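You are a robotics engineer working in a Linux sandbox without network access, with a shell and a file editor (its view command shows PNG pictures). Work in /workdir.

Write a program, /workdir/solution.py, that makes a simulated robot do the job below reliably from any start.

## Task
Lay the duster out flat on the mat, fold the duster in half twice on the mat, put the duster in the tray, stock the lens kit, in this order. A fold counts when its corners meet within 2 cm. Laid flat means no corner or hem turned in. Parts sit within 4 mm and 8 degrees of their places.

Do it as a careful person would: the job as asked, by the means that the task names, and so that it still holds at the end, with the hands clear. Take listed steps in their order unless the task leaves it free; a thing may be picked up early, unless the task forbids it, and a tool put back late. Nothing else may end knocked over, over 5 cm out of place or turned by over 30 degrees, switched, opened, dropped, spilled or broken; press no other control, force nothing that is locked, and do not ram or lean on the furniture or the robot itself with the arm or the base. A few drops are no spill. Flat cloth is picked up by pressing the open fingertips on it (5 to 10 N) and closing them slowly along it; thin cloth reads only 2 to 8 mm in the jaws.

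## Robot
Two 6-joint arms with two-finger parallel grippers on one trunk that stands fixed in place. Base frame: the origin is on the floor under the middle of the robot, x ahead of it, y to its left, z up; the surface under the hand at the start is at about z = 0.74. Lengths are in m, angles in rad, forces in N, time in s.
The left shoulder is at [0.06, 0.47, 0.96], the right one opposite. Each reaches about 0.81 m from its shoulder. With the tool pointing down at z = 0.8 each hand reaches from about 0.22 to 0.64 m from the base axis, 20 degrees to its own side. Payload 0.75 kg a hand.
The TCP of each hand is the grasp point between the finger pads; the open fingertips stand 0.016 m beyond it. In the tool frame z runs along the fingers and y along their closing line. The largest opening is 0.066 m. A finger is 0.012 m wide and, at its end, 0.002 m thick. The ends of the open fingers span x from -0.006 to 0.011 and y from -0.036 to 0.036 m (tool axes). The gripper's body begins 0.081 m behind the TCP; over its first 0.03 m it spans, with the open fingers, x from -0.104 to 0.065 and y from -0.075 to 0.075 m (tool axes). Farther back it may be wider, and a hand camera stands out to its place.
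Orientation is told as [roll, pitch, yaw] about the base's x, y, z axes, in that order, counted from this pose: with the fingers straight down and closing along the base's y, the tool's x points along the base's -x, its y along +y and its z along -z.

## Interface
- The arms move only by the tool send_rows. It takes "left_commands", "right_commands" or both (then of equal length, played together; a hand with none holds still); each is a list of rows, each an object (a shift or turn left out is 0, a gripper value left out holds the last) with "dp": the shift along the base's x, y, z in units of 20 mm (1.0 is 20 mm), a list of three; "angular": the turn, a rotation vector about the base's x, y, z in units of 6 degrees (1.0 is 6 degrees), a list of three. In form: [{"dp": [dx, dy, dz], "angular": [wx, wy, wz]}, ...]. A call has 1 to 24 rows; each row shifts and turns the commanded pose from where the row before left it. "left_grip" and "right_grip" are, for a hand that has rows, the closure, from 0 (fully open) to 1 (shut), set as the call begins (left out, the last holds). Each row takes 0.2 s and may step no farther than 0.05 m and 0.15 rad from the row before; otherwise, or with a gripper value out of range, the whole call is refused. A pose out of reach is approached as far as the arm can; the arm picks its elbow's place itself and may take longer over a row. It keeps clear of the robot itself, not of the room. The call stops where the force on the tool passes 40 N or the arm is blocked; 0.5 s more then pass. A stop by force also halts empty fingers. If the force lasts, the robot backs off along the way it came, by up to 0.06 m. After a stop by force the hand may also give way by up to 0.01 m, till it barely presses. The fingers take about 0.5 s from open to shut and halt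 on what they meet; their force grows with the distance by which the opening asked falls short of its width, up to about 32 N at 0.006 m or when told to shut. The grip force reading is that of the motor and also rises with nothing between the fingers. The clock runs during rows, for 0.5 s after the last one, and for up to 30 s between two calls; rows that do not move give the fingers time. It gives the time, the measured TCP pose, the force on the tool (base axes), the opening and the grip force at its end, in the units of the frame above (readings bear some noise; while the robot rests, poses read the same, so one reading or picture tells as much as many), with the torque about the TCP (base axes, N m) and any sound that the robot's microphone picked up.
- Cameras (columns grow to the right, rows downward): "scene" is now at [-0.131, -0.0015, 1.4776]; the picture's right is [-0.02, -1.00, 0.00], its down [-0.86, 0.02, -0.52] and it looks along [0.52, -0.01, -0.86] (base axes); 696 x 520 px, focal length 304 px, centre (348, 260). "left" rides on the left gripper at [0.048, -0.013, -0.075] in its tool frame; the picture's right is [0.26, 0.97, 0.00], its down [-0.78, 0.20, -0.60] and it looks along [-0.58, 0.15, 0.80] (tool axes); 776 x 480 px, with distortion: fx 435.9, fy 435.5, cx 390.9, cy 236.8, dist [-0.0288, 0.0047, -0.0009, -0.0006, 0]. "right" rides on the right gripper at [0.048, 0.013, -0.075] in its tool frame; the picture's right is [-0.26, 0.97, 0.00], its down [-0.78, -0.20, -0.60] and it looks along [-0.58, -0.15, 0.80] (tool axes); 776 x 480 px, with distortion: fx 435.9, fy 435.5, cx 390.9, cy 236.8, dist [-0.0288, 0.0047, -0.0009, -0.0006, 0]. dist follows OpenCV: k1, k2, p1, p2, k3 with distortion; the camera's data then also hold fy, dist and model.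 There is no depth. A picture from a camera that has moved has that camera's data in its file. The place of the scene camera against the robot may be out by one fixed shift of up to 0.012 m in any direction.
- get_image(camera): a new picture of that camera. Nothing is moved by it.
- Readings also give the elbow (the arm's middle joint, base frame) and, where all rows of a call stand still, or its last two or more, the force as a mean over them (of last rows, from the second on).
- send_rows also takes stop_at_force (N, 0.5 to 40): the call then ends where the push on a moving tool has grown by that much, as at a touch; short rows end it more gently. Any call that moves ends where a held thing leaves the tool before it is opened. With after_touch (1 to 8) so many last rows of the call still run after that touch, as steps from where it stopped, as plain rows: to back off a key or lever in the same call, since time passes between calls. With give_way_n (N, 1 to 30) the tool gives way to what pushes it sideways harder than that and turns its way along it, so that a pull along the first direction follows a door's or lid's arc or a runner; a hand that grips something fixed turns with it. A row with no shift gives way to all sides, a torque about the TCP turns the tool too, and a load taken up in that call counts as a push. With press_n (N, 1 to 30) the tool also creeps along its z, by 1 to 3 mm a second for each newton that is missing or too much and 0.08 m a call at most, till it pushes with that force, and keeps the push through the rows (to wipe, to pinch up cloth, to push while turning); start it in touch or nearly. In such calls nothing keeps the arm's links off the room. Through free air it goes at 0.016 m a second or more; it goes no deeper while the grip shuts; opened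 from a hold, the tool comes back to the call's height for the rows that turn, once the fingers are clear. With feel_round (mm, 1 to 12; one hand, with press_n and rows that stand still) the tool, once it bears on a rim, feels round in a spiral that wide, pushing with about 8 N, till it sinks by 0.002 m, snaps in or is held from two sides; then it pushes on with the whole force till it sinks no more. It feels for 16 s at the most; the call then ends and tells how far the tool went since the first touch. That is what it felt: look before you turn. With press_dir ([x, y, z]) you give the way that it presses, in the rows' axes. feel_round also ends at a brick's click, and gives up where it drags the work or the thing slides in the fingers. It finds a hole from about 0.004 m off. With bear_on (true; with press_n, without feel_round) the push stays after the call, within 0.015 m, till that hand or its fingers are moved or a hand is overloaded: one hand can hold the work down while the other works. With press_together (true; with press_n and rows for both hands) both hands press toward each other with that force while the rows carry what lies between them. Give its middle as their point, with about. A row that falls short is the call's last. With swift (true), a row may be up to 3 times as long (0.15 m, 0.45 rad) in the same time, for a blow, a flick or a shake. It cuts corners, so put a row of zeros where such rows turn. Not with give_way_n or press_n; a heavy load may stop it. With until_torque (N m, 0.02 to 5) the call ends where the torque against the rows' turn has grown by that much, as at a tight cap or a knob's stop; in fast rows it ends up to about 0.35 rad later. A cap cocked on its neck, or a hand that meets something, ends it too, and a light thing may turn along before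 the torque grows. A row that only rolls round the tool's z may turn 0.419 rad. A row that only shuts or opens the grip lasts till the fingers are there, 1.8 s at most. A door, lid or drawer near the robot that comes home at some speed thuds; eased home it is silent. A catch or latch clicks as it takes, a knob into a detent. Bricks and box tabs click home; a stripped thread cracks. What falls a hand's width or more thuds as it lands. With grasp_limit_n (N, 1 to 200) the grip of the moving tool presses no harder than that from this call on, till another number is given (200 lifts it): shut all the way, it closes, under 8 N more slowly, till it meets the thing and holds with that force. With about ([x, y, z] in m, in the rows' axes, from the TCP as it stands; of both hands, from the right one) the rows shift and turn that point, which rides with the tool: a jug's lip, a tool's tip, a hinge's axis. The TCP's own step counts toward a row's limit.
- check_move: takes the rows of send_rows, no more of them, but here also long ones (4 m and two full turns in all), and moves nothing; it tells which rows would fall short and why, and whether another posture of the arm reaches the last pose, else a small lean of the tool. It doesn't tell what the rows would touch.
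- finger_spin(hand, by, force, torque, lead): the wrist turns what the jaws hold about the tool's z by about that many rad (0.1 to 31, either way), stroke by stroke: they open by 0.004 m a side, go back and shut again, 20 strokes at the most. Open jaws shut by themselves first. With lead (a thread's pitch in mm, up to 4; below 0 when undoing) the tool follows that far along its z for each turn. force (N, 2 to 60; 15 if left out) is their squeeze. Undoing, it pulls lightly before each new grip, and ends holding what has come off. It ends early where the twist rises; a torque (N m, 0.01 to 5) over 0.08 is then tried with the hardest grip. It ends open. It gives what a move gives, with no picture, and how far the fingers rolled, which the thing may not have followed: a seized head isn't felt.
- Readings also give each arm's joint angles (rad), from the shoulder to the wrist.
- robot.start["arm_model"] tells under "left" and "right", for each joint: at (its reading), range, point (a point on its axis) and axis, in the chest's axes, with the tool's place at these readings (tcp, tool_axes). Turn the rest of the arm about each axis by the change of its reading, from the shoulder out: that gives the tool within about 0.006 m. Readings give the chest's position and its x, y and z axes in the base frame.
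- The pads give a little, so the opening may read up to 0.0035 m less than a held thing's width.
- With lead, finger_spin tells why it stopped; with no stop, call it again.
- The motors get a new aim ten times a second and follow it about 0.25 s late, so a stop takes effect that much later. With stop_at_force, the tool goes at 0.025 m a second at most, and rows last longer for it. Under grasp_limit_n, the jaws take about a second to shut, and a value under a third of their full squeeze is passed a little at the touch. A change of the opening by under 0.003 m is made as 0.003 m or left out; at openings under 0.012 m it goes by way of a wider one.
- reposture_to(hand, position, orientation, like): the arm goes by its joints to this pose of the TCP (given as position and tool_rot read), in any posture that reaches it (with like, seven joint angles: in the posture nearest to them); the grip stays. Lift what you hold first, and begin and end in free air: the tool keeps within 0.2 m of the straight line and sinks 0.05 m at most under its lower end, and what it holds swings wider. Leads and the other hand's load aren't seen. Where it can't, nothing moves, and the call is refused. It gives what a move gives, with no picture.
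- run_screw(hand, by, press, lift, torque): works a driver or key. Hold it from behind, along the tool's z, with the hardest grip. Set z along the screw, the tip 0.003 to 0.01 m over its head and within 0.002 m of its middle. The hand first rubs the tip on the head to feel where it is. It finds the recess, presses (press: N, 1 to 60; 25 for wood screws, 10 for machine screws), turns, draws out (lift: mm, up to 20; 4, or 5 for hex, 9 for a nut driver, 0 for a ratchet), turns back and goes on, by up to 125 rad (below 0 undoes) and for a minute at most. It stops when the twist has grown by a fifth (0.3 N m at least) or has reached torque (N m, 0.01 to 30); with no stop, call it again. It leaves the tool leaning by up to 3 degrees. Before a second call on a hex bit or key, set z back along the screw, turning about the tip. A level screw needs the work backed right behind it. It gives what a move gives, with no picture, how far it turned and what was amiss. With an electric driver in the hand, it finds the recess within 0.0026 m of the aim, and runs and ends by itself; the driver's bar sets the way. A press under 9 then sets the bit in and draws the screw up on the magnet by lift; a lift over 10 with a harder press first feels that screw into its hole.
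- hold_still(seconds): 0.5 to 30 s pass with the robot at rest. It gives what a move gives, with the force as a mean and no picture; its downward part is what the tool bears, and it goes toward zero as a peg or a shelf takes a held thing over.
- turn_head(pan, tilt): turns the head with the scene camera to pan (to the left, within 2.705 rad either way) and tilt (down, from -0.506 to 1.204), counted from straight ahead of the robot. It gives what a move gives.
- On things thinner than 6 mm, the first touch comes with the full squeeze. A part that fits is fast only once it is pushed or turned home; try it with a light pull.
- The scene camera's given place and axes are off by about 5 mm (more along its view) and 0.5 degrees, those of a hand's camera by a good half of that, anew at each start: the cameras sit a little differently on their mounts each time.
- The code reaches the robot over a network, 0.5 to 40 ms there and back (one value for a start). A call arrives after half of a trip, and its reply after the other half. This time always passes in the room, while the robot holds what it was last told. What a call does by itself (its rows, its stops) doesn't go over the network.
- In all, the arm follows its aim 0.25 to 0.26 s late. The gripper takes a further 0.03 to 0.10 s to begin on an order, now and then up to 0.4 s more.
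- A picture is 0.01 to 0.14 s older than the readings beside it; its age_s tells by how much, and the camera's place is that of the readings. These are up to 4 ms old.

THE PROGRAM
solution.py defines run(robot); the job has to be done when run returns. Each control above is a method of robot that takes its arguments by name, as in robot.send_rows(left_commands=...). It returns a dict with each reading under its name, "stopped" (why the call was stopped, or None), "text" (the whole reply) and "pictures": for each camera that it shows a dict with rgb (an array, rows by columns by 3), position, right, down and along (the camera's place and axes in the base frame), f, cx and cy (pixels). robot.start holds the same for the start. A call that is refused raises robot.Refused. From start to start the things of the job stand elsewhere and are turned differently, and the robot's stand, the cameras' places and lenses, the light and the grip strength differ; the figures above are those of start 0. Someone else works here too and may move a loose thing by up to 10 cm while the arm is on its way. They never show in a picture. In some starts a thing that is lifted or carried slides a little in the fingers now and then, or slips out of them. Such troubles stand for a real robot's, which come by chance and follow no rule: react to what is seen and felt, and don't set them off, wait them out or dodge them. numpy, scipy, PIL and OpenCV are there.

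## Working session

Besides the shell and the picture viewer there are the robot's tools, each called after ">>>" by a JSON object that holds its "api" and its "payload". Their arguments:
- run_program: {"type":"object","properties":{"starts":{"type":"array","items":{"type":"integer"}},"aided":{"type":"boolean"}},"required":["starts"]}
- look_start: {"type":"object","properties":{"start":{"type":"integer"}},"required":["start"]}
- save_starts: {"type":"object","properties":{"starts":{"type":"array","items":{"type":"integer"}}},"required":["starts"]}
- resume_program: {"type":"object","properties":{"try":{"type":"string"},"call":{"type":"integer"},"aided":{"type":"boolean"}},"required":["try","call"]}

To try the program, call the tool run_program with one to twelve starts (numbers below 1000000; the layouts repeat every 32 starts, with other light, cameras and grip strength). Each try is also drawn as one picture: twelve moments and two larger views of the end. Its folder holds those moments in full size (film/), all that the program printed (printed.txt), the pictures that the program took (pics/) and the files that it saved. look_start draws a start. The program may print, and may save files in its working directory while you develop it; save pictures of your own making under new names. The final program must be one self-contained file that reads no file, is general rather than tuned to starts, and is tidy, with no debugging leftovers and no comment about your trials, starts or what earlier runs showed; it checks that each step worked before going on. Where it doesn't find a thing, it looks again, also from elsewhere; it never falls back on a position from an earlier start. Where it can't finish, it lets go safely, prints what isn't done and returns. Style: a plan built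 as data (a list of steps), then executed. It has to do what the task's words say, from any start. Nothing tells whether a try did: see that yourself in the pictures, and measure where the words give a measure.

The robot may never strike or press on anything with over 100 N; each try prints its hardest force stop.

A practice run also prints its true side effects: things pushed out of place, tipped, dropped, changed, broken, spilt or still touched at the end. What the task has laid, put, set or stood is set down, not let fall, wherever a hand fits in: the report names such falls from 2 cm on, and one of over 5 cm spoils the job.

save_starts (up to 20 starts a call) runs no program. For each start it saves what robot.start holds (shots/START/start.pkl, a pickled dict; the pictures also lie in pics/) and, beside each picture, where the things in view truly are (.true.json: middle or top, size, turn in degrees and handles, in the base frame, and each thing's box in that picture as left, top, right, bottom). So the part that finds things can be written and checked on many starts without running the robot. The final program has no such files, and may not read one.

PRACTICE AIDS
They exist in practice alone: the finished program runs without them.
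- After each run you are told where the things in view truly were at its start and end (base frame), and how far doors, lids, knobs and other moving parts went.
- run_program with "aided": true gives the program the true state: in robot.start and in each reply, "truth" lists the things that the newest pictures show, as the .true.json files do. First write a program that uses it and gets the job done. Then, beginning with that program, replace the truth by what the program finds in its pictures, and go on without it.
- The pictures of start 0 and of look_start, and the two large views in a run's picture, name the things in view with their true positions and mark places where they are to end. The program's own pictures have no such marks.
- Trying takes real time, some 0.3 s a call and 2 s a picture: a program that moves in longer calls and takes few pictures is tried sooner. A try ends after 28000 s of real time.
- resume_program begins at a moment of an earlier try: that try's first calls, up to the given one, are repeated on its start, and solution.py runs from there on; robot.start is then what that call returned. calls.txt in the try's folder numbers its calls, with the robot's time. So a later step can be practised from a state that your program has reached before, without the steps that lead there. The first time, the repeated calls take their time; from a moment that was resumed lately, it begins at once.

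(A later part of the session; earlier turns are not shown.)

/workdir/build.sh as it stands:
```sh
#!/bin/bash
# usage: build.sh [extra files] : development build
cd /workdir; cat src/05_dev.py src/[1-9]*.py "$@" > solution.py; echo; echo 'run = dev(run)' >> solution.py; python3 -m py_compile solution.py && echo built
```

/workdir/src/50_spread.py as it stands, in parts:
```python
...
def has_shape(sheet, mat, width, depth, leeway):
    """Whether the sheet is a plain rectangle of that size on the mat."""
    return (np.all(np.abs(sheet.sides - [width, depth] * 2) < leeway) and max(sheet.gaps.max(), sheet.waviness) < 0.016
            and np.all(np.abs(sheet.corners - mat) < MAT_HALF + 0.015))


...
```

View /workdir/pics/a.png

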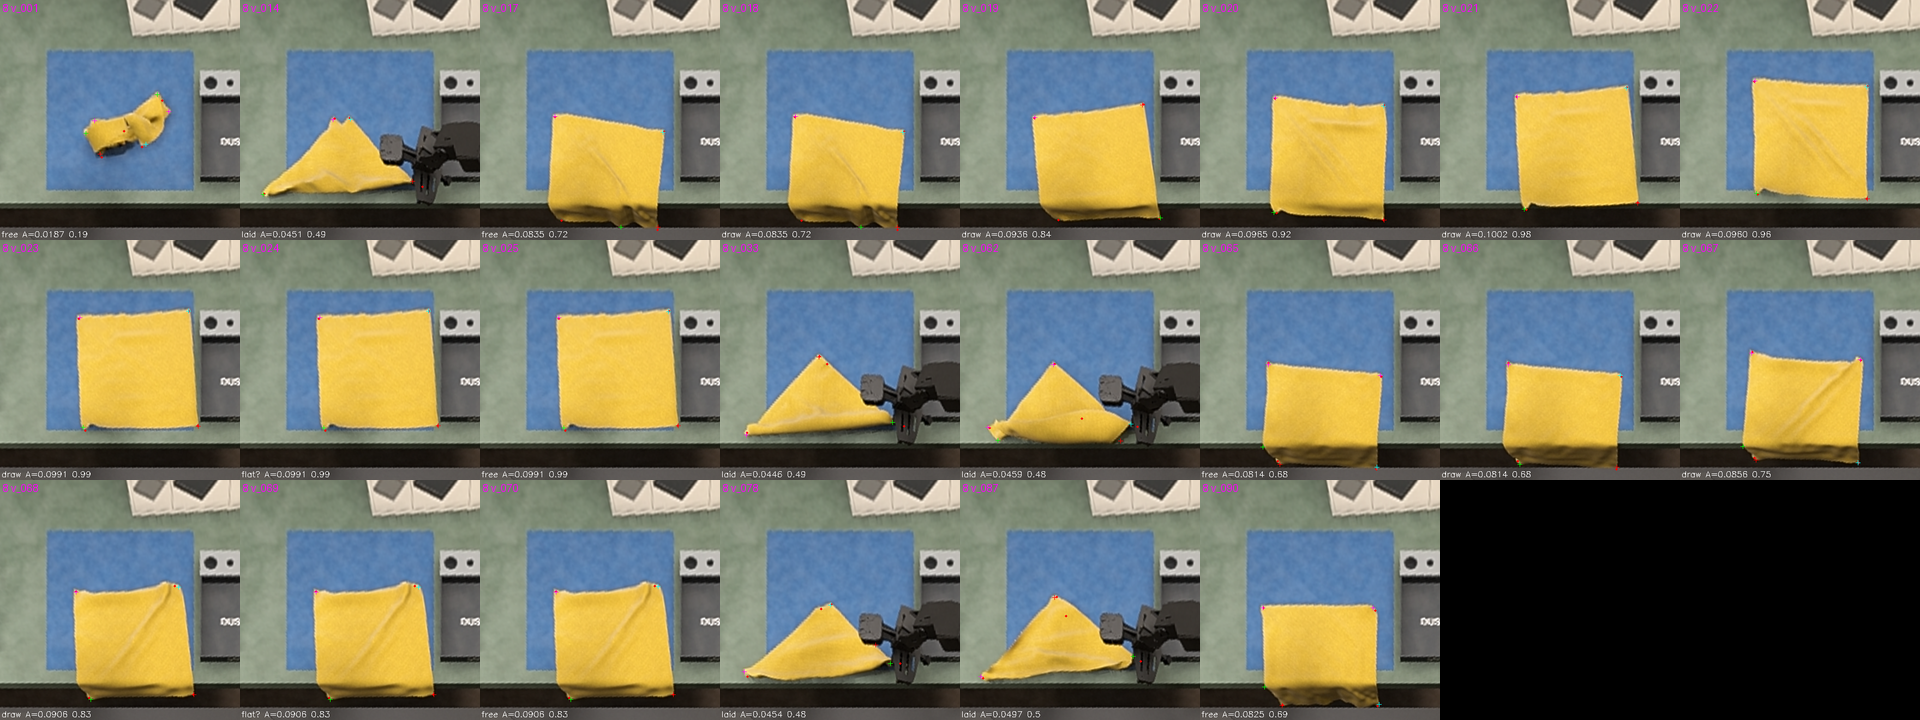

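```bash
cd /workdir && grep -hE "^(ROUND|AIR|HANG|PINCH|NEXT|TROUBLE|OVER)" runs/072_start14/log.txt | cut -c1-150 | head -70; python3 dev/m.py 072_14 12 160 s,v 0 999
```

```text
ROUND 16.1 15 [] 0
PINCH left 0.05 [-33.1018, 0] 0.0019 [3, 28]
ROUND 36.1 31 ['left'] 0
AIR right 0.0022 19.5 [1, 33] [-0.0, 0.013, -0.031] 0.3105
ROUND 66.9 52 ['right'] 0
AIR left 0.0017 20.1 [3, 32] [-0.003, 0.022, -0.023] 0.3511
ROUND 95.3 72 ['left'] 0
AIR right 0.0017 20.4 [1, 16] [-0.001, 0.009, -0.013] 0.3794
ROUND 116.6 88 ['left', 'right'] 0
HANG [0.424, 0.238, 1.172] [[-0.091, 0.003, -0.19], [0.001, -0.186, -0.008], [-0.069, -0.007, -0.155], [-0.017, 0.211, 0.014]] 0.376 [[0.0014, 20.0], 
NEXT []
ROUND 137.9 101 [] 0
PINCH left 0.05 [41.7707, 0] 0.0022 [3, 17]
ROUND 156.3 116 ['left'] 0
AIR right 0.0019 19.9 [1, 35] [0.005, 0.016, -0.03] 0.348
ROUND 184.2 138 ['right'] 0
AIR left 0.0019 20.0 [3, 63] [0.012, 0.04, -0.047] 0.3258
ROUND 212.8 157 ['left'] 0
AIR right 0.0 14.4 [1, 49] [-0.004, 0.008, -0.048] 0.3288
AIR right 0.0022 2.5 [1, 31] [0.005, 0.003, -0.03] 0.3501
ROUND 263.3 196 ['right'] 0
AIR left 0.0 16.0 [3, 66] [0.003, 0.064, -0.014] 0.3518
AIR left 0.001 17.4 [3, 56] [0.004, 0.05, -0.025] 0.3508
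AIR left 0.0 12.8 [3, 56] [0.006, 0.048, -0.029] 0.34
AIR left 0.0048 2.9 [3, 64] [0.008, 0.055, -0.031] 0.3455
ROUND 349.7 266 ['left'] 0
AIR right 0.0 19.2 [1, 41] [0.002, -0.028, -0.03] 0.3497
AIR right 0.0014 20.1 [1, 41] [0.009, -0.018, -0.035] 0.3476
ROUND 395.4 304 ['right'] 0
AIR left 0.0 16.2 [3, 75] [-0.003, 0.074, -0.007] 0.351
AIR left 0.0019 1.1 [3, 45] [-0.0, 0.029, -0.035] 0.3389
AIR left 0.0017 20.2 [3, 55] [0.001, 0.048, -0.026] 0.3461
ROUND 460.7 358 ['left'] 0
AIR right 0.0017 20.2 [1, 26] [-0.004, 0.01, -0.023] 0.3757
ROUND 481.2 374 ['left', 'right'] 0
HANG [0.424, 0.237, 1.173] [[0.038, 0.036, -0.198], [0.002, -0.19, -0.017], [0.023, 0.007, -0.171], [-0.031, 0.219, 0.033]] 0.3707 [[0.0017, 20.8], [0
NEXT [[29.0277, [0.477, 0.256], 0.2941, 99.6625, [0, 6]]]
PINCH left 0.05 [8.595, 0] 0.0 [0, 41]
PINCH left 0.058 [8.595, 0] 0.0019 [2, 23]
ROUND 533.2 413 ['left', 'right'] 0
HANG [0.425, 0.189, 1.167] [[-0.027, -0.063, -0.284], [0.0, -0.137, -0.02], [0.088, -0.052, -0.225], [-0.051, -0.07, -0.395]] 0.2683 [[0.0, 15.5], [0.
ROUND 539.2 416 ['right'] 0
AIR left 0.0017 20.3 [3, 27] [-0.002, 0.014, -0.023] 0.3911
ROUND 562.0 433 ['left', 'right'] 0
HANG [0.423, 0.244, 1.174] [[-0.032, 0.046, -0.152], [-0.003, -0.195, -0.019], [-0.056, -0.014, -0.184], [-0.009, 0.217, 0.011]] 0.3855 [[0.0017, 20.5
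NEXT [[51.2402, [0.431, 0.264], 0.2737, 111.431, [0, 28]]]
PINCH left 0.05 [4.1315, 0] 0.0019 [0, 14]
ROUND 600.0 457 ['left', 'right'] 0
HANG [0.425, 0.177, 1.178] [[-0.008, 0.071, -0.12], [0.001, -0.142, -0.017], [-0.006, 0.132, -0.021], [0.009, 0.136, -0.21]] 0.2805 [[0.0019, 4.1], [0
ROUND 609.0 463 ['left'] 0
AIR right 0.0012 20.6 [0, 42] [0.034, 0.001, -0.025] 0.3643
ROUND 630.1 480 ['left', 'right'] 0
HANG [0.426, 0.234, 1.172] [[-0.021, -0.188, -0.039], [0.01, -0.062, -0.195], [-0.006, 0.187, -0.02], [0.003, 0.044, -0.206]] 0.3683 [[0.0019, 4.2], [
NEXT [[75.4749, [0.476, 0.165], 0.2355, 106.3387, [1, 7]], [29.1042, [0.481, 0.278], 0.3159, 97.8206, [3, 4]]]
PINCH left 0.05 [20.8247, 0] 0.0 [3, 48]
(1920, 480)
```

View /workdir/pics/a.png

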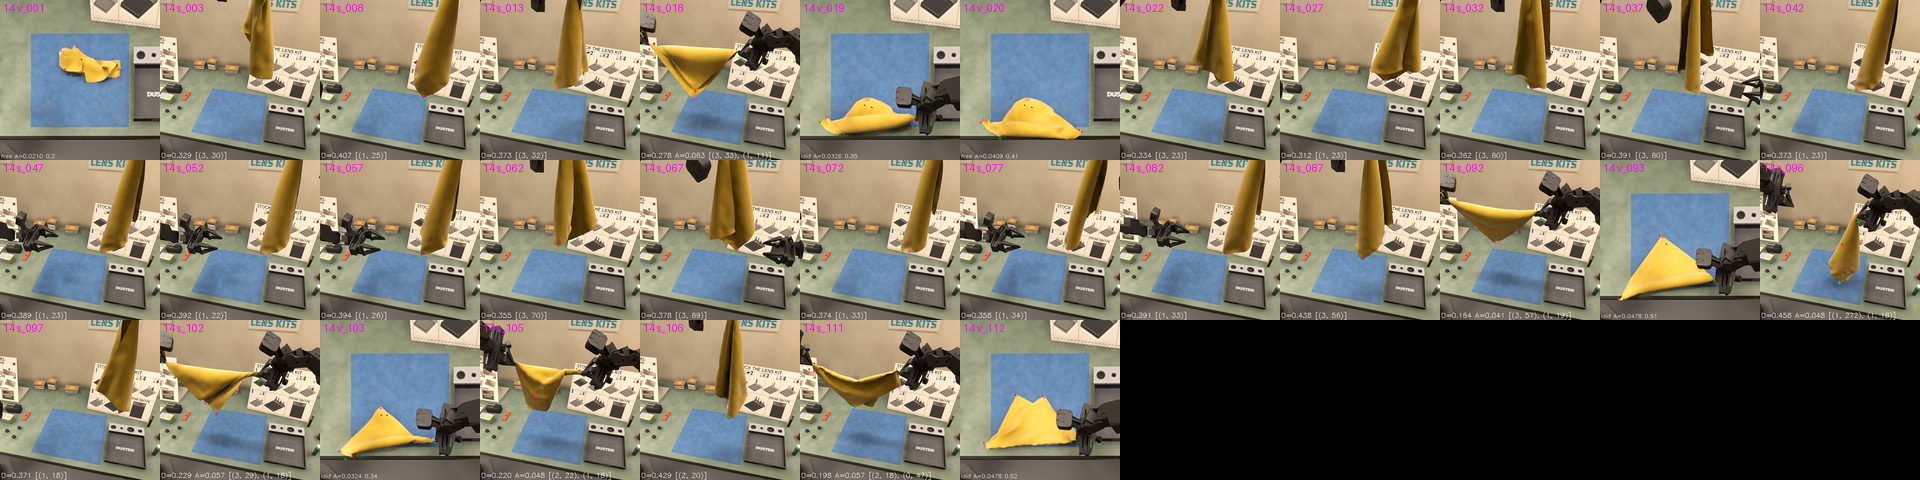

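```bash
cd /workdir && sed -i 's/MAT_HALF + 0.015))/MAT_HALF + 0.021))/' src/50_spread.py && echo "MAXCALLS[0]=560; STOP_AFTER=9; CYCLE=3; SETBACKS=9" > /tmp/p.py; ./build.sh /tmp/p.py
```

```text
built
```

>>> {"api": "run_program", "payload": {"starts": [35,37,39,40,41,42,43,44,45,47,48,62], "aided": true}}

```text
start 35: the program ran to its end; ended at 742 s after 559 calls; force stops 0; side effects: lens cloth is still touched; picture: runs/083_start35/film.png
truly, at the start (base frame, m): duster middle [0.411, 0.043, 0.76], its own corners [[0.383, 0.104, 0.741], [0.418, 0.064, 0.759], [0.461, -0.078, 0.742], [0.361, 0.016, 0.746]], 20% lying open; mat top [0.463, 0.089, 0.741], turned -90.0 degrees; tray top [0.403, -0.236, 0.744], turned -90.0 degrees; lens spray bottle middle [0.622, -0.447, 0.788], turned 27.0 degrees; lens brush middle [0.629, -0.357, 0.79], turned -71.0 degrees; air blower middle [0.317, -0.422, 0.79], turned -60.0 degrees; swab tube middle [0.501, -0.386, 0.78], turned 1.0 degrees; tray middle [0.435, -0.236, 0.752], turned -90.0 degrees
truly, at the end (base frame, m): duster middle [0.422, 0.132, 1.117], its own corners [[0.444, 0.11, 0.981], [0.428, -0.066, 1.152], [0.428, 0.151, 0.974], [0.423, 0.35, 1.181]], 21% lying open; mat top [0.463, 0.089, 0.741], turned -90.0 degrees; tray top [0.403, -0.236, 0.744], turned -90.0 degrees; lens spray bottle middle [0.622, -0.447, 0.788], turned 27.0 degrees; lens brush middle [0.629, -0.357, 0.79], turned -71.0 degrees; air blower middle [0.317, -0.422, 0.79], turned -60.0 degrees; swab tube middle [0.501, -0.386, 0.78], turned 1.0 degrees
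EXC

start 37: the program ran to its end; ended at 768 s after 559 calls; force stops 1, the hardest at 40 N; side effects: lens cloth is still touched; picture: runs/083_start37/film.png
truly, at the start (base frame, m): duster middle [0.407, 0.177, 0.761], its own corners [[0.355, 0.237, 0.741], [0.423, 0.199, 0.752], [0.508, 0.087, 0.741], [0.469, 0.187, 0.748]], 18% lying open; mat top [0.463, 0.189, 0.741], turned -90.0 degrees; tray top [0.403, -0.136, 0.744], turned -90.0 degrees; lens spray bottle middle [0.314, -0.331, 0.788], turned -83.0 degrees; lens brush middle [0.646, -0.291, 0.79], turned -87.0 degrees; air blower middle [0.58, -0.361, 0.79], turned -106.0 degrees; swab tube middle [0.619, -0.131, 0.78], turned -168.0 degrees; tray middle [0.435, -0.136, 0.752], turned -90.0 degrees
truly, at the end (base frame, m): duster middle [0.405, -0.017, 1.22], its own corners [[0.389, -0.054, 1.408], [0.341, -0.002, 1.143], [0.427, -0.038, 1.02], [0.433, -0.084, 1.16]], 9% lying open; mat top [0.463, 0.189, 0.741], turned -90.0 degrees; tray top [0.403, -0.136, 0.744], turned -90.0 degrees; lens spray bottle middle [0.314, -0.331, 0.788], turned -83.0 degrees; lens brush middle [0.646, -0.291, 0.79], turned -87.0 degrees; air blower middle [0.58, -0.361, 0.79], turned -106.0 degrees; swab tube middle [0.619, -0.131, 0.78], turned -168.0 degrees; tray middle [0.435, -0.136, 0.752], turned -90.0 degrees; leaflet middle [0.801, -0.099, 0.873], turned -81.0 degrees
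EXC

start 39: the program ran to its end; ended at 771 s after 559 calls; force stops 0; side effects: lens cloth on the floor; picture: runs/083_start39/film.png
truly, at the start (base frame, m): duster middle [0.466, 0.081, 0.761], its own corners [[0.455, 0.174, 0.741], [0.499, 0.097, 0.741], [0.455, -0.075, 0.742], [0.546, 0.074, 0.741]], 22% lying open; mat top [0.463, 0.089, 0.741], turned -90.0 degrees; tray top [0.403, -0.236, 0.744], turned -90.0 degrees; lens spray bottle middle [0.543, -0.41, 0.788], turned 95.0 degrees; lens brush middle [0.602, -0.443, 0.79], turned -93.0 degrees; air blower middle [0.358, -0.425, 0.79], turned -71.0 degrees; swab tube middle [0.774, -0.432, 0.78], turned 158.0 degrees
truly, at the end (base frame, m): mat top [0.463, 0.089, 0.741], turned -90.0 degrees; tray top [0.403, -0.236, 0.744], turned -90.0 degrees; lens spray bottle middle [0.543, -0.41, 0.788], turned 95.0 degrees; lens brush middle [0.602, -0.443, 0.79], turned -93.0 degrees; air blower middle [0.358, -0.425, 0.79], turned -71.0 degrees; swab tube middle [0.774, -0.432, 0.78], turned 158.0 degrees; thumb nut middle [0.348, 0.434, 0.747], turned -90.0 degrees; screw terminal middle [0.323, 0.584, 0.756], turned -90.0 degrees; thumb nut middle [0.383, 0.499, 0.747], turned -90.0 degrees; thumb nut middle [0.423, 0.434, 0.747], turned -90.0 degrees; screw terminal middle [0.323, 0.616, 0.756], turned -90.0 degrees; supply module middle [0.473, 0.544, 0.761], turned -95.0 degrees; tray middle [0.435, -0.236, 0.752], turned -90.0 degrees; clamp bar middle [0.538, 0.439, 0.744], turned 0.0 degrees
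the duster is not in sight
the duster is not in sight
EXC

start 40: the program ran to its end; ended at 737 s after 559 calls; force stops 0; side effects: lens cloth is still touched; picture: runs/083_start40/film.png
truly, at the start (base frame, m): duster middle [0.472, 0.224, 0.763], its own corners [[0.415, 0.292, 0.741], [0.485, 0.228, 0.746], [0.571, 0.125, 0.741], [0.444, 0.181, 0.741]], 19% lying open; mat top [0.513, 0.239, 0.741], turned -90.0 degrees; tray top [0.453, -0.086, 0.744], turned -90.0 degrees; lens spray bottle middle [0.515, -0.266, 0.788], turned -111.0 degrees; lens brush middle [0.654, -0.163, 0.79], turned -60.0 degrees; air blower middle [0.416, -0.238, 0.79], turned 22.0 degrees; swab tube middle [0.533, -0.32, 0.78], turned -174.0 degrees; tray middle [0.485, -0.086, 0.752], turned -90.0 degrees
truly, at the end (base frame, m): duster middle [0.47, 0.12, 0.745], its own corners [[0.624, 0.181, 0.745], [0.325, 0.179, 0.741], [0.334, 0.212, 0.741], [0.608, 0.205, 0.75]], 44% lying open; mat top [0.513, 0.239, 0.741], turned -90.0 degrees; tray top [0.453, -0.086, 0.744], turned -90.0 degrees; lens spray bottle middle [0.515, -0.266, 0.788], turned -111.0 degrees; lens brush middle [0.654, -0.163, 0.79], turned -60.0 degrees; air blower middle [0.416, -0.238, 0.79], turned 22.0 degrees; swab tube middle [0.533, -0.32, 0.78], turned -174.0 degrees; tray middle [0.485, -0.086, 0.752], turned -90.0 degrees; thumb nut middle [0.473, 0.584, 0.747], turned -90.0 degrees; thumb nut middle [0.398, 0.584, 0.747], turned -90.0 degrees; clamp bar middle [0.588, 0.589, 0.744], turned 0.0 degrees; thumb nut middle [0.433, 0.649, 0.747], turned -90.0 degrees; leaflet middle [0.85, 0.001, 0.873], turned -86.0 degrees; supply module middle [0.523, 0.694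, 0.761], turned -95.0 degrees; backup battery middle [0.623, 0.694, 0.761], turned -86.0 degrees; screw terminal middle [0.373, 0.734, 0.756], turned -90.0 degrees
EXC

start 41: the program ran to its end; ended at 781 s after 559 calls; force stops 0; side effects: lens cloth is still touched; picture: runs/083_start41/film.png
truly, at the start (base frame, m): duster middle [0.536, 0.074, 0.763], its own corners [[0.495, 0.157, 0.741], [0.557, 0.097, 0.753], [0.559, -0.057, 0.742], [0.603, 0.064, 0.741]], 17% lying open; mat top [0.513, 0.089, 0.741], turned -90.0 degrees; tray top [0.453, -0.236, 0.744], turned -90.0 degrees; lens spray bottle middle [0.34, -0.385, 0.788], turned -128.0 degrees; lens brush middle [0.706, -0.423, 0.79], turned -57.0 degrees; air blower middle [0.59, -0.414, 0.79], turned -75.0 degrees; swab tube middle [0.459, -0.435, 0.78], turned 20.0 degrees; tray middle [0.485, -0.236, 0.752], turned -90.0 degrees; thumb nut middle [0.398, 0.434, 0.747], turned -90.0 degrees
truly, at the end (base frame, m): duster middle [0.408, 0.063, 1.21], its own corners [[0.374, 0.065, 1.016], [0.363, 0.108, 1.12], [0.422, 0.093, 1.393], [0.413, 0.109, 1.149]], 10% lying open; mat top [0.513, 0.089, 0.741], turned -90.0 degrees; tray top [0.453, -0.236, 0.744], turned -90.0 degrees; lens spray bottle middle [0.34, -0.385, 0.788], turned -128.0 degrees; air blower middle [0.59, -0.414, 0.79], turned -75.0 degrees; swab tube middle [0.459, -0.435, 0.78], turned 20.0 degrees; tray middle [0.485, -0.236, 0.752], turned -90.0 degrees
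EXC

start 42: the program ran to its end; ended at 735 s after 559 calls; force stops 0; side effects: lens cloth is still touched; picture: runs/083_start42/film.png
truly, at the start (base frame, m): duster middle [0.43, 0.172, 0.76], its own corners [[0.398, 0.24, 0.741], [0.451, 0.183, 0.741], [0.498, 0.054, 0.741], [0.386, 0.134, 0.763]], 18% lying open; mat top [0.463, 0.189, 0.741], turned -90.0 degrees; tray top [0.403, -0.136, 0.744], turned -90.0 degrees; lens spray bottle middle [0.467, -0.305, 0.788], turned -75.0 degrees; lens brush middle [0.634, -0.18, 0.79], turned -51.0 degrees; air blower middle [0.297, -0.337, 0.79], turned -83.0 degrees; swab tube middle [0.631, -0.354, 0.78], turned 99.0 degrees; tray middle [0.435, -0.136, 0.752], turned -90.0 degrees
truly, at the end (base frame, m): duster middle [0.426, 0.161, 0.742], its own corners [[0.587, 0.318, 0.741], [0.279, 0.318, 0.757], [0.269, 0.007, 0.741], [0.582, 0.001, 0.743]], 100% lying open; mat top [0.463, 0.189, 0.741], turned -90.0 degrees; tray top [0.403, -0.136, 0.744], turned -90.0 degrees; lens spray bottle middle [0.467, -0.305, 0.788], turned -75.0 degrees; lens brush middle [0.634, -0.18, 0.79], turned -51.0 degrees; air blower middle [0.297, -0.337, 0.79], turned -83.0 degrees; swab tube middle [0.631, -0.354, 0.78], turned 99.0 degrees; tray middle [0.435, -0.136, 0.752], turned -90.0 degrees; thumb nut middle [0.423, 0.534, 0.747], turned -90.0 degrees; thumb nut middle [0.348, 0.534, 0.747], turned -90.0 degrees; clamp bar middle [0.538, 0.539, 0.744], turned 0.0 degrees; thumb nut middle [0.383, 0.599, 0.747], turned -90.0 degrees; supply module middle [0.473, 0.644, 0.761], turned -95.0 degrees; backup battery middle [0.573, 0.644, 0.761], turned -86.0 degrees; screw terminal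 middle [0.323, 0.684, 0.756], turned -90.0 degrees; leaflet middle [0.784, -0.147, 0.873], turned -88.0 degrees
EXC

start 43: the program ran to its end; ended at 720 s after 559 calls; force stops 0; side effects: lens cloth is still touched; picture: runs/083_start43/film.png
truly, at the start (base frame, m): duster middle [0.527, 0.09, 0.76], its own corners [[0.481, 0.16, 0.741], [0.543, 0.102, 0.741], [0.556, -0.044, 0.741], [0.606, 0.088, 0.741]], 20% lying open; mat top [0.463, 0.089, 0.741], turned -90.0 degrees; tray top [0.403, -0.236, 0.744], turned -90.0 degrees; lens spray bottle middle [0.301, -0.41, 0.788], turned 107.0 degrees; lens brush middle [0.595, -0.415, 0.79], turned -75.0 degrees; air blower middle [0.465, -0.397, 0.79], turned 112.0 degrees; swab tube middle [0.399, -0.384, 0.78], turned 128.0 degrees; tray middle [0.435, -0.236, 0.752], turned -90.0 degrees
truly, at the end (base frame, m): duster middle [0.379, 0.066, 1.285], its own corners [[0.388, 0.025, 1.135], [0.403, 0.086, 1.399], [0.431, -0.006, 1.182], [0.387, 0.07, 1.4]], 12% lying open; mat top [0.463, 0.089, 0.741], turned -90.0 degrees; tray top [0.403, -0.236, 0.744], turned -90.0 degrees; lens spray bottle middle [0.301, -0.41, 0.788], turned 107.0 degrees; lens brush middle [0.595, -0.415, 0.79], turned -75.0 degrees; air blower middle [0.465, -0.397, 0.79], turned 112.0 degrees; swab tube middle [0.399, -0.384, 0.78], turned 128.0 degrees; tray middle [0.435, -0.236, 0.752], turned -90.0 degrees
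the duster is not where it was
the duster slipped
EXC

start 44: the program ran to its end; ended at 713 s after 559 calls; force stops 0; side effects: none; picture: runs/083_start44/film.png
truly, at the start (base frame, m): duster middle [0.391, 0.083, 0.762], its own corners [[0.373, 0.175, 0.741], [0.422, 0.103, 0.742], [0.36, -0.069, 0.741], [0.452, 0.092, 0.741]], 22% lying open; mat top [0.463, 0.139, 0.741], turned -90.0 degrees; tray top [0.403, -0.186, 0.744], turned -90.0 degrees; lens spray bottle middle [0.618, -0.238, 0.788], turned -127.0 degrees; lens brush middle [0.716, -0.339, 0.79], turned -85.0 degrees; air blower middle [0.48, -0.356, 0.79], turned 139.0 degrees; swab tube middle [0.376, -0.4, 0.78], turned -12.0 degrees; tray middle [0.435, -0.186, 0.752], turned -90.0 degrees; leaflet middle [0.772, -0.079, 0.873], turned -96.0 degrees
truly, at the end (base frame, m): duster middle [0.393, 0.063, 0.748], its own corners [[0.454, 0.145, 0.743], [0.458, 0.143, 0.742], [0.471, 0.149, 0.741], [0.443, 0.133, 0.741]], 25% lying open; mat top [0.463, 0.139, 0.741], turned -90.0 degrees; tray top [0.403, -0.186, 0.744], turned -90.0 degrees; lens spray bottle middle [0.618, -0.238, 0.788], turned -127.0 degrees; lens brush middle [0.716, -0.339, 0.79], turned -85.0 degrees; air blower middle [0.48, -0.356, 0.79], turned 139.0 degrees; swab tube middle [0.376, -0.4, 0.78], turned -12.0 degrees; clamp bar middle [0.538, 0.489, 0.744], turned 0.0 degrees; thumb nut middle [0.423, 0.484, 0.747], turned -90.0 degrees; thumb nut middle [0.348, 0.484, 0.747], turned -90.0 degrees; lens wipe carton middle [0.883, 0.249, 0.757], turned -87.0 degrees; leaflet middle [0.772, -0.079, 0.873], turned -96.0 degrees; thumb nut middle [0.383, 0.549, 0.747], turned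 -90.0 degrees; backup battery middle [0.573, 0.594, 0.761], turned -86.0 degrees; tray middle [0.435, -0.186, 0.752], turned -90.0 degrees; supply module middle [0.473, 0.594, 0.761], turned -95.0 degrees
EXC

start 45: the program ran to its end; ended at 718 s after 559 calls; force stops 0; side effects: none; picture: runs/083_start45/film.png
truly, at the start (base frame, m): duster middle [0.402, 0.169, 0.76], its own corners [[0.359, 0.245, 0.741], [0.426, 0.196, 0.742], [0.459, 0.042, 0.741], [0.376, 0.139, 0.764]], 18% lying open; mat top [0.463, 0.189, 0.741], turned -90.0 degrees; tray top [0.403, -0.136, 0.744], turned -90.0 degrees; lens spray bottle middle [0.366, -0.346, 0.788], turned -76.0 degrees; lens brush middle [0.664, -0.28, 0.79], turned -52.0 degrees; air blower middle [0.678, -0.135, 0.79], turned 143.0 degrees; swab tube middle [0.306, -0.292, 0.78], turned 82.0 degrees; tray middle [0.435, -0.136, 0.752], turned -90.0 degrees
truly, at the end (base frame, m): duster middle [0.43, 0.159, 0.742], its own corners [[0.273, 0.315, 0.742], [0.587, 0.317, 0.741], [0.592, 0.003, 0.743], [0.274, 0.003, 0.744]], 98% lying open; mat top [0.463, 0.189, 0.741], turned -90.0 degrees; lens spray bottle middle [0.366, -0.346, 0.788], turned -76.0 degrees; lens brush middle [0.664, -0.28, 0.79], turned -52.0 degrees; air blower middle [0.678, -0.135, 0.79], turned 143.0 degrees; swab tube middle [0.306, -0.292, 0.78], turned 82.0 degrees; tray middle [0.435, -0.136, 0.752], turned -90.0 degrees; clamp bar middle [0.538, 0.539, 0.744], turned 0.0 degrees; lens wipe carton middle [0.883, 0.299, 0.757], turned -87.0 degrees; thumb nut middle [0.423, 0.534, 0.747], turned -90.0 degrees; thumb nut middle [0.348, 0.534, 0.747], turned -90.0 degrees; ferrule carton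 middle [0.888, 0.459, 0.777], turned -95.0 degrees; backup battery middle [0.573, 0.644, 0.761], turned -86.0 degrees; thumb nut middle [0.383, 0.599, 0.747], turned -90.0 degrees; leaflet middle [0.83, -0.03, 0.873], turned -91.0 degrees; supply module middle [0.473, 0.644, 0.761], turned -95.0 degrees
EXC

start 47: the program ran to its end; ended at 753 s after 559 calls; force stops 0; side effects: lens cloth is still touched; picture: runs/083_start47/film.png
truly, at the start (base frame, m): duster middle [0.43, 0.179, 0.759], its own corners [[0.383, 0.233, 0.741], [0.453, 0.201, 0.742], [0.537, 0.097, 0.741], [0.388, 0.126, 0.743]], 21% lying open; mat top [0.463, 0.189, 0.741], turned -90.0 degrees; tray top [0.403, -0.136, 0.744], turned -90.0 degrees; lens spray bottle middle [0.308, -0.312, 0.788], turned 78.0 degrees; lens brush middle [0.642, -0.296, 0.79], turned -55.0 degrees; air blower middle [0.549, -0.329, 0.79], turned 93.0 degrees; swab tube middle [0.461, -0.336, 0.78], turned 162.0 degrees; tray middle [0.435, -0.136, 0.752], turned -90.0 degrees
truly, at the end (base frame, m): duster middle [0.441, 0.164, 1.059], its own corners [[0.446, -0.008, 0.932], [0.446, 0.302, 0.901], [0.445, 0.332, 1.164], [0.468, 0.051, 1.136]], 13% lying open; mat top [0.463, 0.189, 0.741], turned -90.0 degrees; tray top [0.403, -0.136, 0.744], turned -90.0 degrees; lens spray bottle middle [0.308, -0.312, 0.788], turned 78.0 degrees; lens brush middle [0.642, -0.296, 0.79], turned -55.0 degrees; air blower middle [0.549, -0.329, 0.79], turned 93.0 degrees; swab tube middle [0.461, -0.336, 0.78], turned 162.0 degrees
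EXC

start 48: the program ran to its end; ended at 717 s after 559 calls; force stops 0; side effects: none; picture: runs/083_start48/film.png
truly, at the start (base frame, m): duster middle [0.459, 0.112, 0.759], its own corners [[0.406, 0.169, 0.741], [0.479, 0.109, 0.742], [0.548, 0.006, 0.741], [0.521, 0.143, 0.743]], 20% lying open; mat top [0.463, 0.089, 0.741], turned -90.0 degrees; tray top [0.403, -0.236, 0.744], turned -90.0 degrees; lens spray bottle middle [0.389, -0.39, 0.788], turned 125.0 degrees; lens brush middle [0.6, -0.418, 0.79], turned -67.0 degrees; air blower middle [0.483, -0.431, 0.79], turned -109.0 degrees; swab tube middle [0.645, -0.372, 0.78], turned -143.0 degrees; tray middle [0.435, -0.236, 0.752], turned -90.0 degrees; leaflet middle [0.79, -0.214, 0.873], turned -91.0 degrees
truly, at the end (base frame, m): duster middle [0.313, 0.092, 0.727], its own corners [[0.218, -0.033, 0.628], [0.222, 0.266, 0.679], [0.481, 0.223, 0.748], [0.426, -0.083, 0.741]], 74% lying open; mat top [0.463, 0.089, 0.741], turned -90.0 degrees; tray top [0.403, -0.236, 0.744], turned -90.0 degrees; lens spray bottle middle [0.389, -0.39, 0.788], turned 125.0 degrees; lens brush middle [0.6, -0.418, 0.79], turned -67.0 degrees; air blower middle [0.483, -0.431, 0.79], turned -109.0 degrees; swab tube middle [0.645, -0.372, 0.78], turned -143.0 degrees; thumb nut middle [0.348, 0.434, 0.747], turned -90.0 degrees; thumb nut middle [0.383, 0.499, 0.747], turned -90.0 degrees; screw terminal middle [0.323, 0.584, 0.756], turned -90.0 degrees; thumb nut middle [0.423, 0.434, 0.747], turned -90.0 degrees; screw terminal middle [0.323, 0.616, 0.756], turned -90.0 degrees; supply module middle [0.473, 0.544, 0.761], turned -95.0 degrees; tray middle [0.435, -0.236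, 0.752], turned -90.0 degrees; clamp bar middle [0.538, 0.439, 0.744], turned 0.0 degrees; backup battery middle [0.573, 0.544, 0.761], turned -86.0 degrees
EXC

start 62: the program ran to its end; ended at 783 s after 559 calls; force stops 0; side effects: lens cloth is still touched; picture: runs/083_start62/film.png
truly, at the start (base frame, m): duster middle [0.494, 0.23, 0.762], its own corners [[0.465, 0.326, 0.741], [0.517, 0.25, 0.758], [0.569, 0.114, 0.741], [0.407, 0.165, 0.746]], 24% lying open; mat top [0.463, 0.289, 0.741], turned -90.0 degrees; tray top [0.403, -0.036, 0.744], turned -90.0 degrees; lens spray bottle middle [0.296, -0.193, 0.788], turned 57.0 degrees; lens brush middle [0.572, -0.243, 0.79], turned -87.0 degrees; air blower middle [0.407, -0.235, 0.79], turned -28.0 degrees; swab tube middle [0.505, -0.21, 0.78], turned -75.0 degrees; tray middle [0.435, -0.036, 0.752], turned -90.0 degrees
truly, at the end (base frame, m): duster middle [0.34, -0.039, 1.286], its own corners [[0.419, -0.022, 1.328], [0.397, 0.003, 1.324], [0.315, -0.098, 1.123], [0.326, -0.062, 1.126]], 12% lying open; mat top [0.463, 0.289, 0.741], turned -90.0 degrees; tray top [0.403, -0.038, 0.744], turned -90.0 degrees; lens spray bottle middle [0.296, -0.193, 0.788], turned 57.0 degrees; lens brush middle [0.572, -0.243, 0.79], turned -87.0 degrees; air blower middle [0.407, -0.235, 0.79], turned -28.0 degrees; swab tube middle [0.505, -0.21, 0.78], turned -75.0 degrees; tray middle [0.435, -0.038, 0.752], turned -90.0 degrees
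the duster is not in sight
the duster is not in sight
EXC
```

```bash
cd /workdir; for d in runs/083_*; do echo == $d; grep -hE "^(DONE|FAILED|TROUBLE)|Error" $d/log.txt | cut -c1-120 | head -14; done
```

```text
== runs/083_start35
DONE lay the duster out flat 166.4 119 [[314.0, 316.0, 446.0], 1.0, 0.76]
DONE fold the duster once 222.3 161 [[11.0, 315.0, 324.0], 0.5, 0.758]
FAILED fold the duster again 331.5 252 [[61.0, 96.0, 116.0], 0.3, 0.786]
DONE lay the duster out flat 548.8 411 [[314.0, 316.0, 449.0], 0.98, 0.755]
DONE fold the duster once 613.6 460 [[22.0, 315.0, 316.0], 0.5, 0.756]
FAILED fold the duster again 699.0 528 [[124.0, 153.0, 168.0], 0.31, 0.768]
AssertionError: too many calls
== runs/083_start37
DONE lay the duster out flat 231.5 165 [[316.0, 317.0, 444.0], 0.99, 0.748]
FAILED fold the duster once 286.1 206 [[38.0, 316.0, 331.0], 0.53, 0.756]
DONE lay the duster out flat 633.3 456 [[314.0, 317.0, 444.0], 0.97, 0.757]
FAILED fold the duster once 688.1 498 [[33.0, 314.0, 330.0], 0.53, 0.756]
AssertionError: too many calls
== runs/083_start39
DONE lay the duster out flat 169.9 118 [[315.0, 316.0, 445.0], 1.0, 0.75]
DONE fold the duster once 231.4 166 [[16.0, 317.0, 324.0], 0.51, 0.754]
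DONE fold the duster again 326.7 244 [[13.0, 23.0, 25.0], 0.25, 0.772]
DONE lay the duster out flat 687.7 501 [[306.0, 316.0, 442.0], 0.98, 0.748]
TROUBLE 546 the duster is not in sight
FAILED fold the duster once 748.1 546 [[34.0, 72.0, 94.0], 0.12, 1.09]
TROUBLE 547 the duster is not in sight
AssertionError: too many calls
== runs/083_start40
DONE lay the duster out flat 299.5 218 [[314.0, 315.0, 446.0], 1.0, 0.751]
FAILED fold the duster once 363.2 267 [[44.0, 316.0, 334.0], 0.54, 0.756]
DONE lay the duster out flat 600.0 434 [[305.0, 312.0, 441.0], 0.94, 0.756]
DONE fold the duster once 657.9 482 [[30.0, 306.0, 308.0], 0.49, 0.766]
AssertionError: too many calls
== runs/083_start41
AssertionError: too many calls
== runs/083_start42
DONE lay the duster out flat 171.6 126 [[313.0, 314.0, 445.0], 0.99, 0.748]
DONE fold the duster once 225.2 167 [[15.0, 315.0, 322.0], 0.52, 0.765]
FAILED fold the duster again 318.6 244 [[25.0, 30.0, 48.0], 0.26, 0.771]
DONE lay the duster out flat 710.5 536 [[314.0, 318.0, 445.0], 1.0, 0.757]
AssertionError: too many calls
== runs/083_start43
DONE lay the duster out flat 432.4 332 [[301.0, 317.0, 444.0], 0.96, 0.756]
DONE fold the duster once 496.6 381 [[15.0, 314.0, 315.0], 0.5, 0.753]
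TROUBLE 392 the duster is not where it was
FAILED fold the duster again 505.9 392 [[15.0, 314.0, 315.0], 0.5, 0.753]
TROUBLE 477 the duster slipped
FAILED fold the duster again 603.6 477 [[52.0, 63.0, 76.0], 0.1, 0.948]
AssertionError: too many calls
== runs/083_start44
DONE lay the duster out flat 183.0 141 [[314.0, 316.0, 446.0], 1.0, 0.749]
DONE fold the duster once 243.2 186 [[16.0, 318.0, 326.0], 0.51, 0.757]
FAILED fold the duster again 337.2 262 [[55.0, 74.0, 93.0], 0.27, 0.776]
DONE lay the duster out flat 556.2 430 [[317.0, 318.0, 446.0], 1.0, 0.746]
DONE fold the duster once 612.3 473 [[9.0, 318.0, 320.0], 0.51, 0.755]
AssertionError: too many calls
== runs/083_start45
DONE lay the duster out flat 204.3 154 [[316.0, 316.0, 445.0], 1.0, 0.747]
DONE fold the duster once 268.9 205 [[17.0, 317.0, 319.0], 0.49, 0.76]
FAILED fold the duster again 363.0 283 [[22.0, 45.0, 51.0], 0.26, 0.776]
DONE lay the duster out flat 712.7 554 [[314.0, 318.0, 446.0], 0.98, 0.747]
AssertionError: too many calls
== runs/083_start47
DONE lay the duster out flat 220.4 171 [[313.0, 314.0, 445.0], 0.99, 0.747]
DONE fold the duster once 281.2 217 [[14.0, 315.0, 320.0], 0.52, 0.756]
FAILED fold the duster again 386.2 300 [[48.0, 76.0, 101.0], 0.27, 0.77]
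AssertionError: too many calls
== runs/083_start48
DONE lay the duster out flat 243.6 183 [[313.0, 315.0, 444.0], 0.98, 0.749]
FAILED fold the duster once 306.9 230 [[7.0, 316.0, 319.0], 0.5, 0.76]
AssertionError: too many calls
== runs/083_start62
DONE lay the duster out flat 410.7 295 [[315.0, 317.0, 443.0], 0.95, 0.751]
DONE fold the duster once 466.4 339 [[7.0, 317.0, 317.0], 0.5, 0.753]
TROUBLE 420 the duster is not in sight
FAILED fold the duster again 566.8 420 [[29.0, 43.0, 57.0], 0.13, 1.073]
TROUBLE 421 the duster is not in sight
AssertionError: too many calls
```

```bash
cd /workdir && cat dev/f1.py | head -40; python3 dev/m.py 083_35,083_39,083_42,083_44,083_45,083_47,083_62,083_43 8 240 v 0 999 >/dev/null; cat dev/pick.py | head -20; python3 dev/pick.py 083 35,37,39,40,42,43,44,45,47,48,62 'v_.*(doubled|quartered)' 8 240
```

```text
import sys,re,ast,glob,numpy as np
from numpy.linalg import norm
I=lambda a:(np.array(a)*1000).round().astype(int).tolist()
for run in sys.argv[1:]:
  for f in sorted(glob.glob(f'/workdir/runs/{run}_start*/log.txt')):
    on=False
    for l in open(f):
        if l.startswith('STEP'): on='once' in l; c0=None; out=[f.split('/')[-2]]; tips={}
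        if not on: continue
        m=re.search(r'\[\[[-\d., ]+\](, \[[-\d., ]+\]){3}\]',l)
        if not m or not l.startswith(('TOP before','SHUT','HUNG','DOWN','TOP doubled')): continue
        c=np.array(ast.literal_eval(m[0]))
        if c0 is None:
            c0=c; o=[np.argmax(c[:,:2]@d) for d in ([1,1],[-1,1],[1,-1],[-1,-1])]; out.append('open '+re.search(r'\]\], ([\d.]+)',l)[1]); continue
        c=c[o]
        if l.startswith('SHUT'):
            h=l.split()[2]; t=np.array(ast.literal_eval(re.search(r'\[[-\d., ]+\]',l)[0])); k=0 if h=='left' else 2
            out.append(f"{h[0]} w{float(l.split()[3])*1000:.1f} far/near {I(norm(c[k:k+2,:2]-t[:2],axis=1))} mid0 {I(t[0]-c0[o][k:k+2,0].mean())}")
        elif l.startswith('HUNG'): out.append(f'hung dz {I([c[0,2]-c[1,2],c[2,2]-c[3,2]])} dx {I([c[0,0]-c[1,0],c[2,0]-c[3,0]])}')
        elif l.startswith('TOP'): out.append(f'end {I(c[0]-c[1])} {I(c[2]-c[3])}'); print(' | '.join(out)); on=False
import sys,glob,re,cv2,numpy as np
# pick.py RUN starts regex cols width [after]: pictures whose log line matches (and the next few v pictures)
run,starts,pat,cols,w=sys.argv[1],sys.argv[2].split(','),sys.argv[3],int(sys.argv[4]),int(sys.argv[5]); ims=[]
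crop=[int(x) for x in sys.argv[6].split(',')] if len(sys.argv)>6 else None
for s in starts:
    d=f'/workdir/runs/{run}_start{s}'
    for l in open(d+'/log.txt'):
        m=re.match(r'\s+pic (\w+) (.*) rt',l)
        if m and re.search(pat,m[1]+' '+m[2]):
            im=cv2.imread(f'{d}/{m[1]}.png')
            if crop and m[1][0]=='v': im=im[crop[0]:crop[1],crop[2]:crop[3]]
            k=w/max(im.shape[:2]); im=cv2.resize(im,None,fx=k,fy=k,interpolation=cv2.INTER_AREA if k<1 else cv2.INTER_CUBIC); c=np.zeros((w,w,3),np.uint8); c[:im.shape[0],:im.shape[1]]=im[:w,:w]
            cv2.putText(c,f'{s} {m[1]} '+(m[2].split()[-1] if crop else ''),(2,12),0,0.42,(255,0,255)); ims.append(c)
ims+=[np.zeros_like(ims[0])]*(-len(ims)%cols)
out=np.vstack([np.hstack(ims[i:i+cols]) for i in range(0,len(ims),cols)]); cv2.imwrite('/workdir/pics/a.png',out); print(out.shape)
(960, 1920, 3)
```

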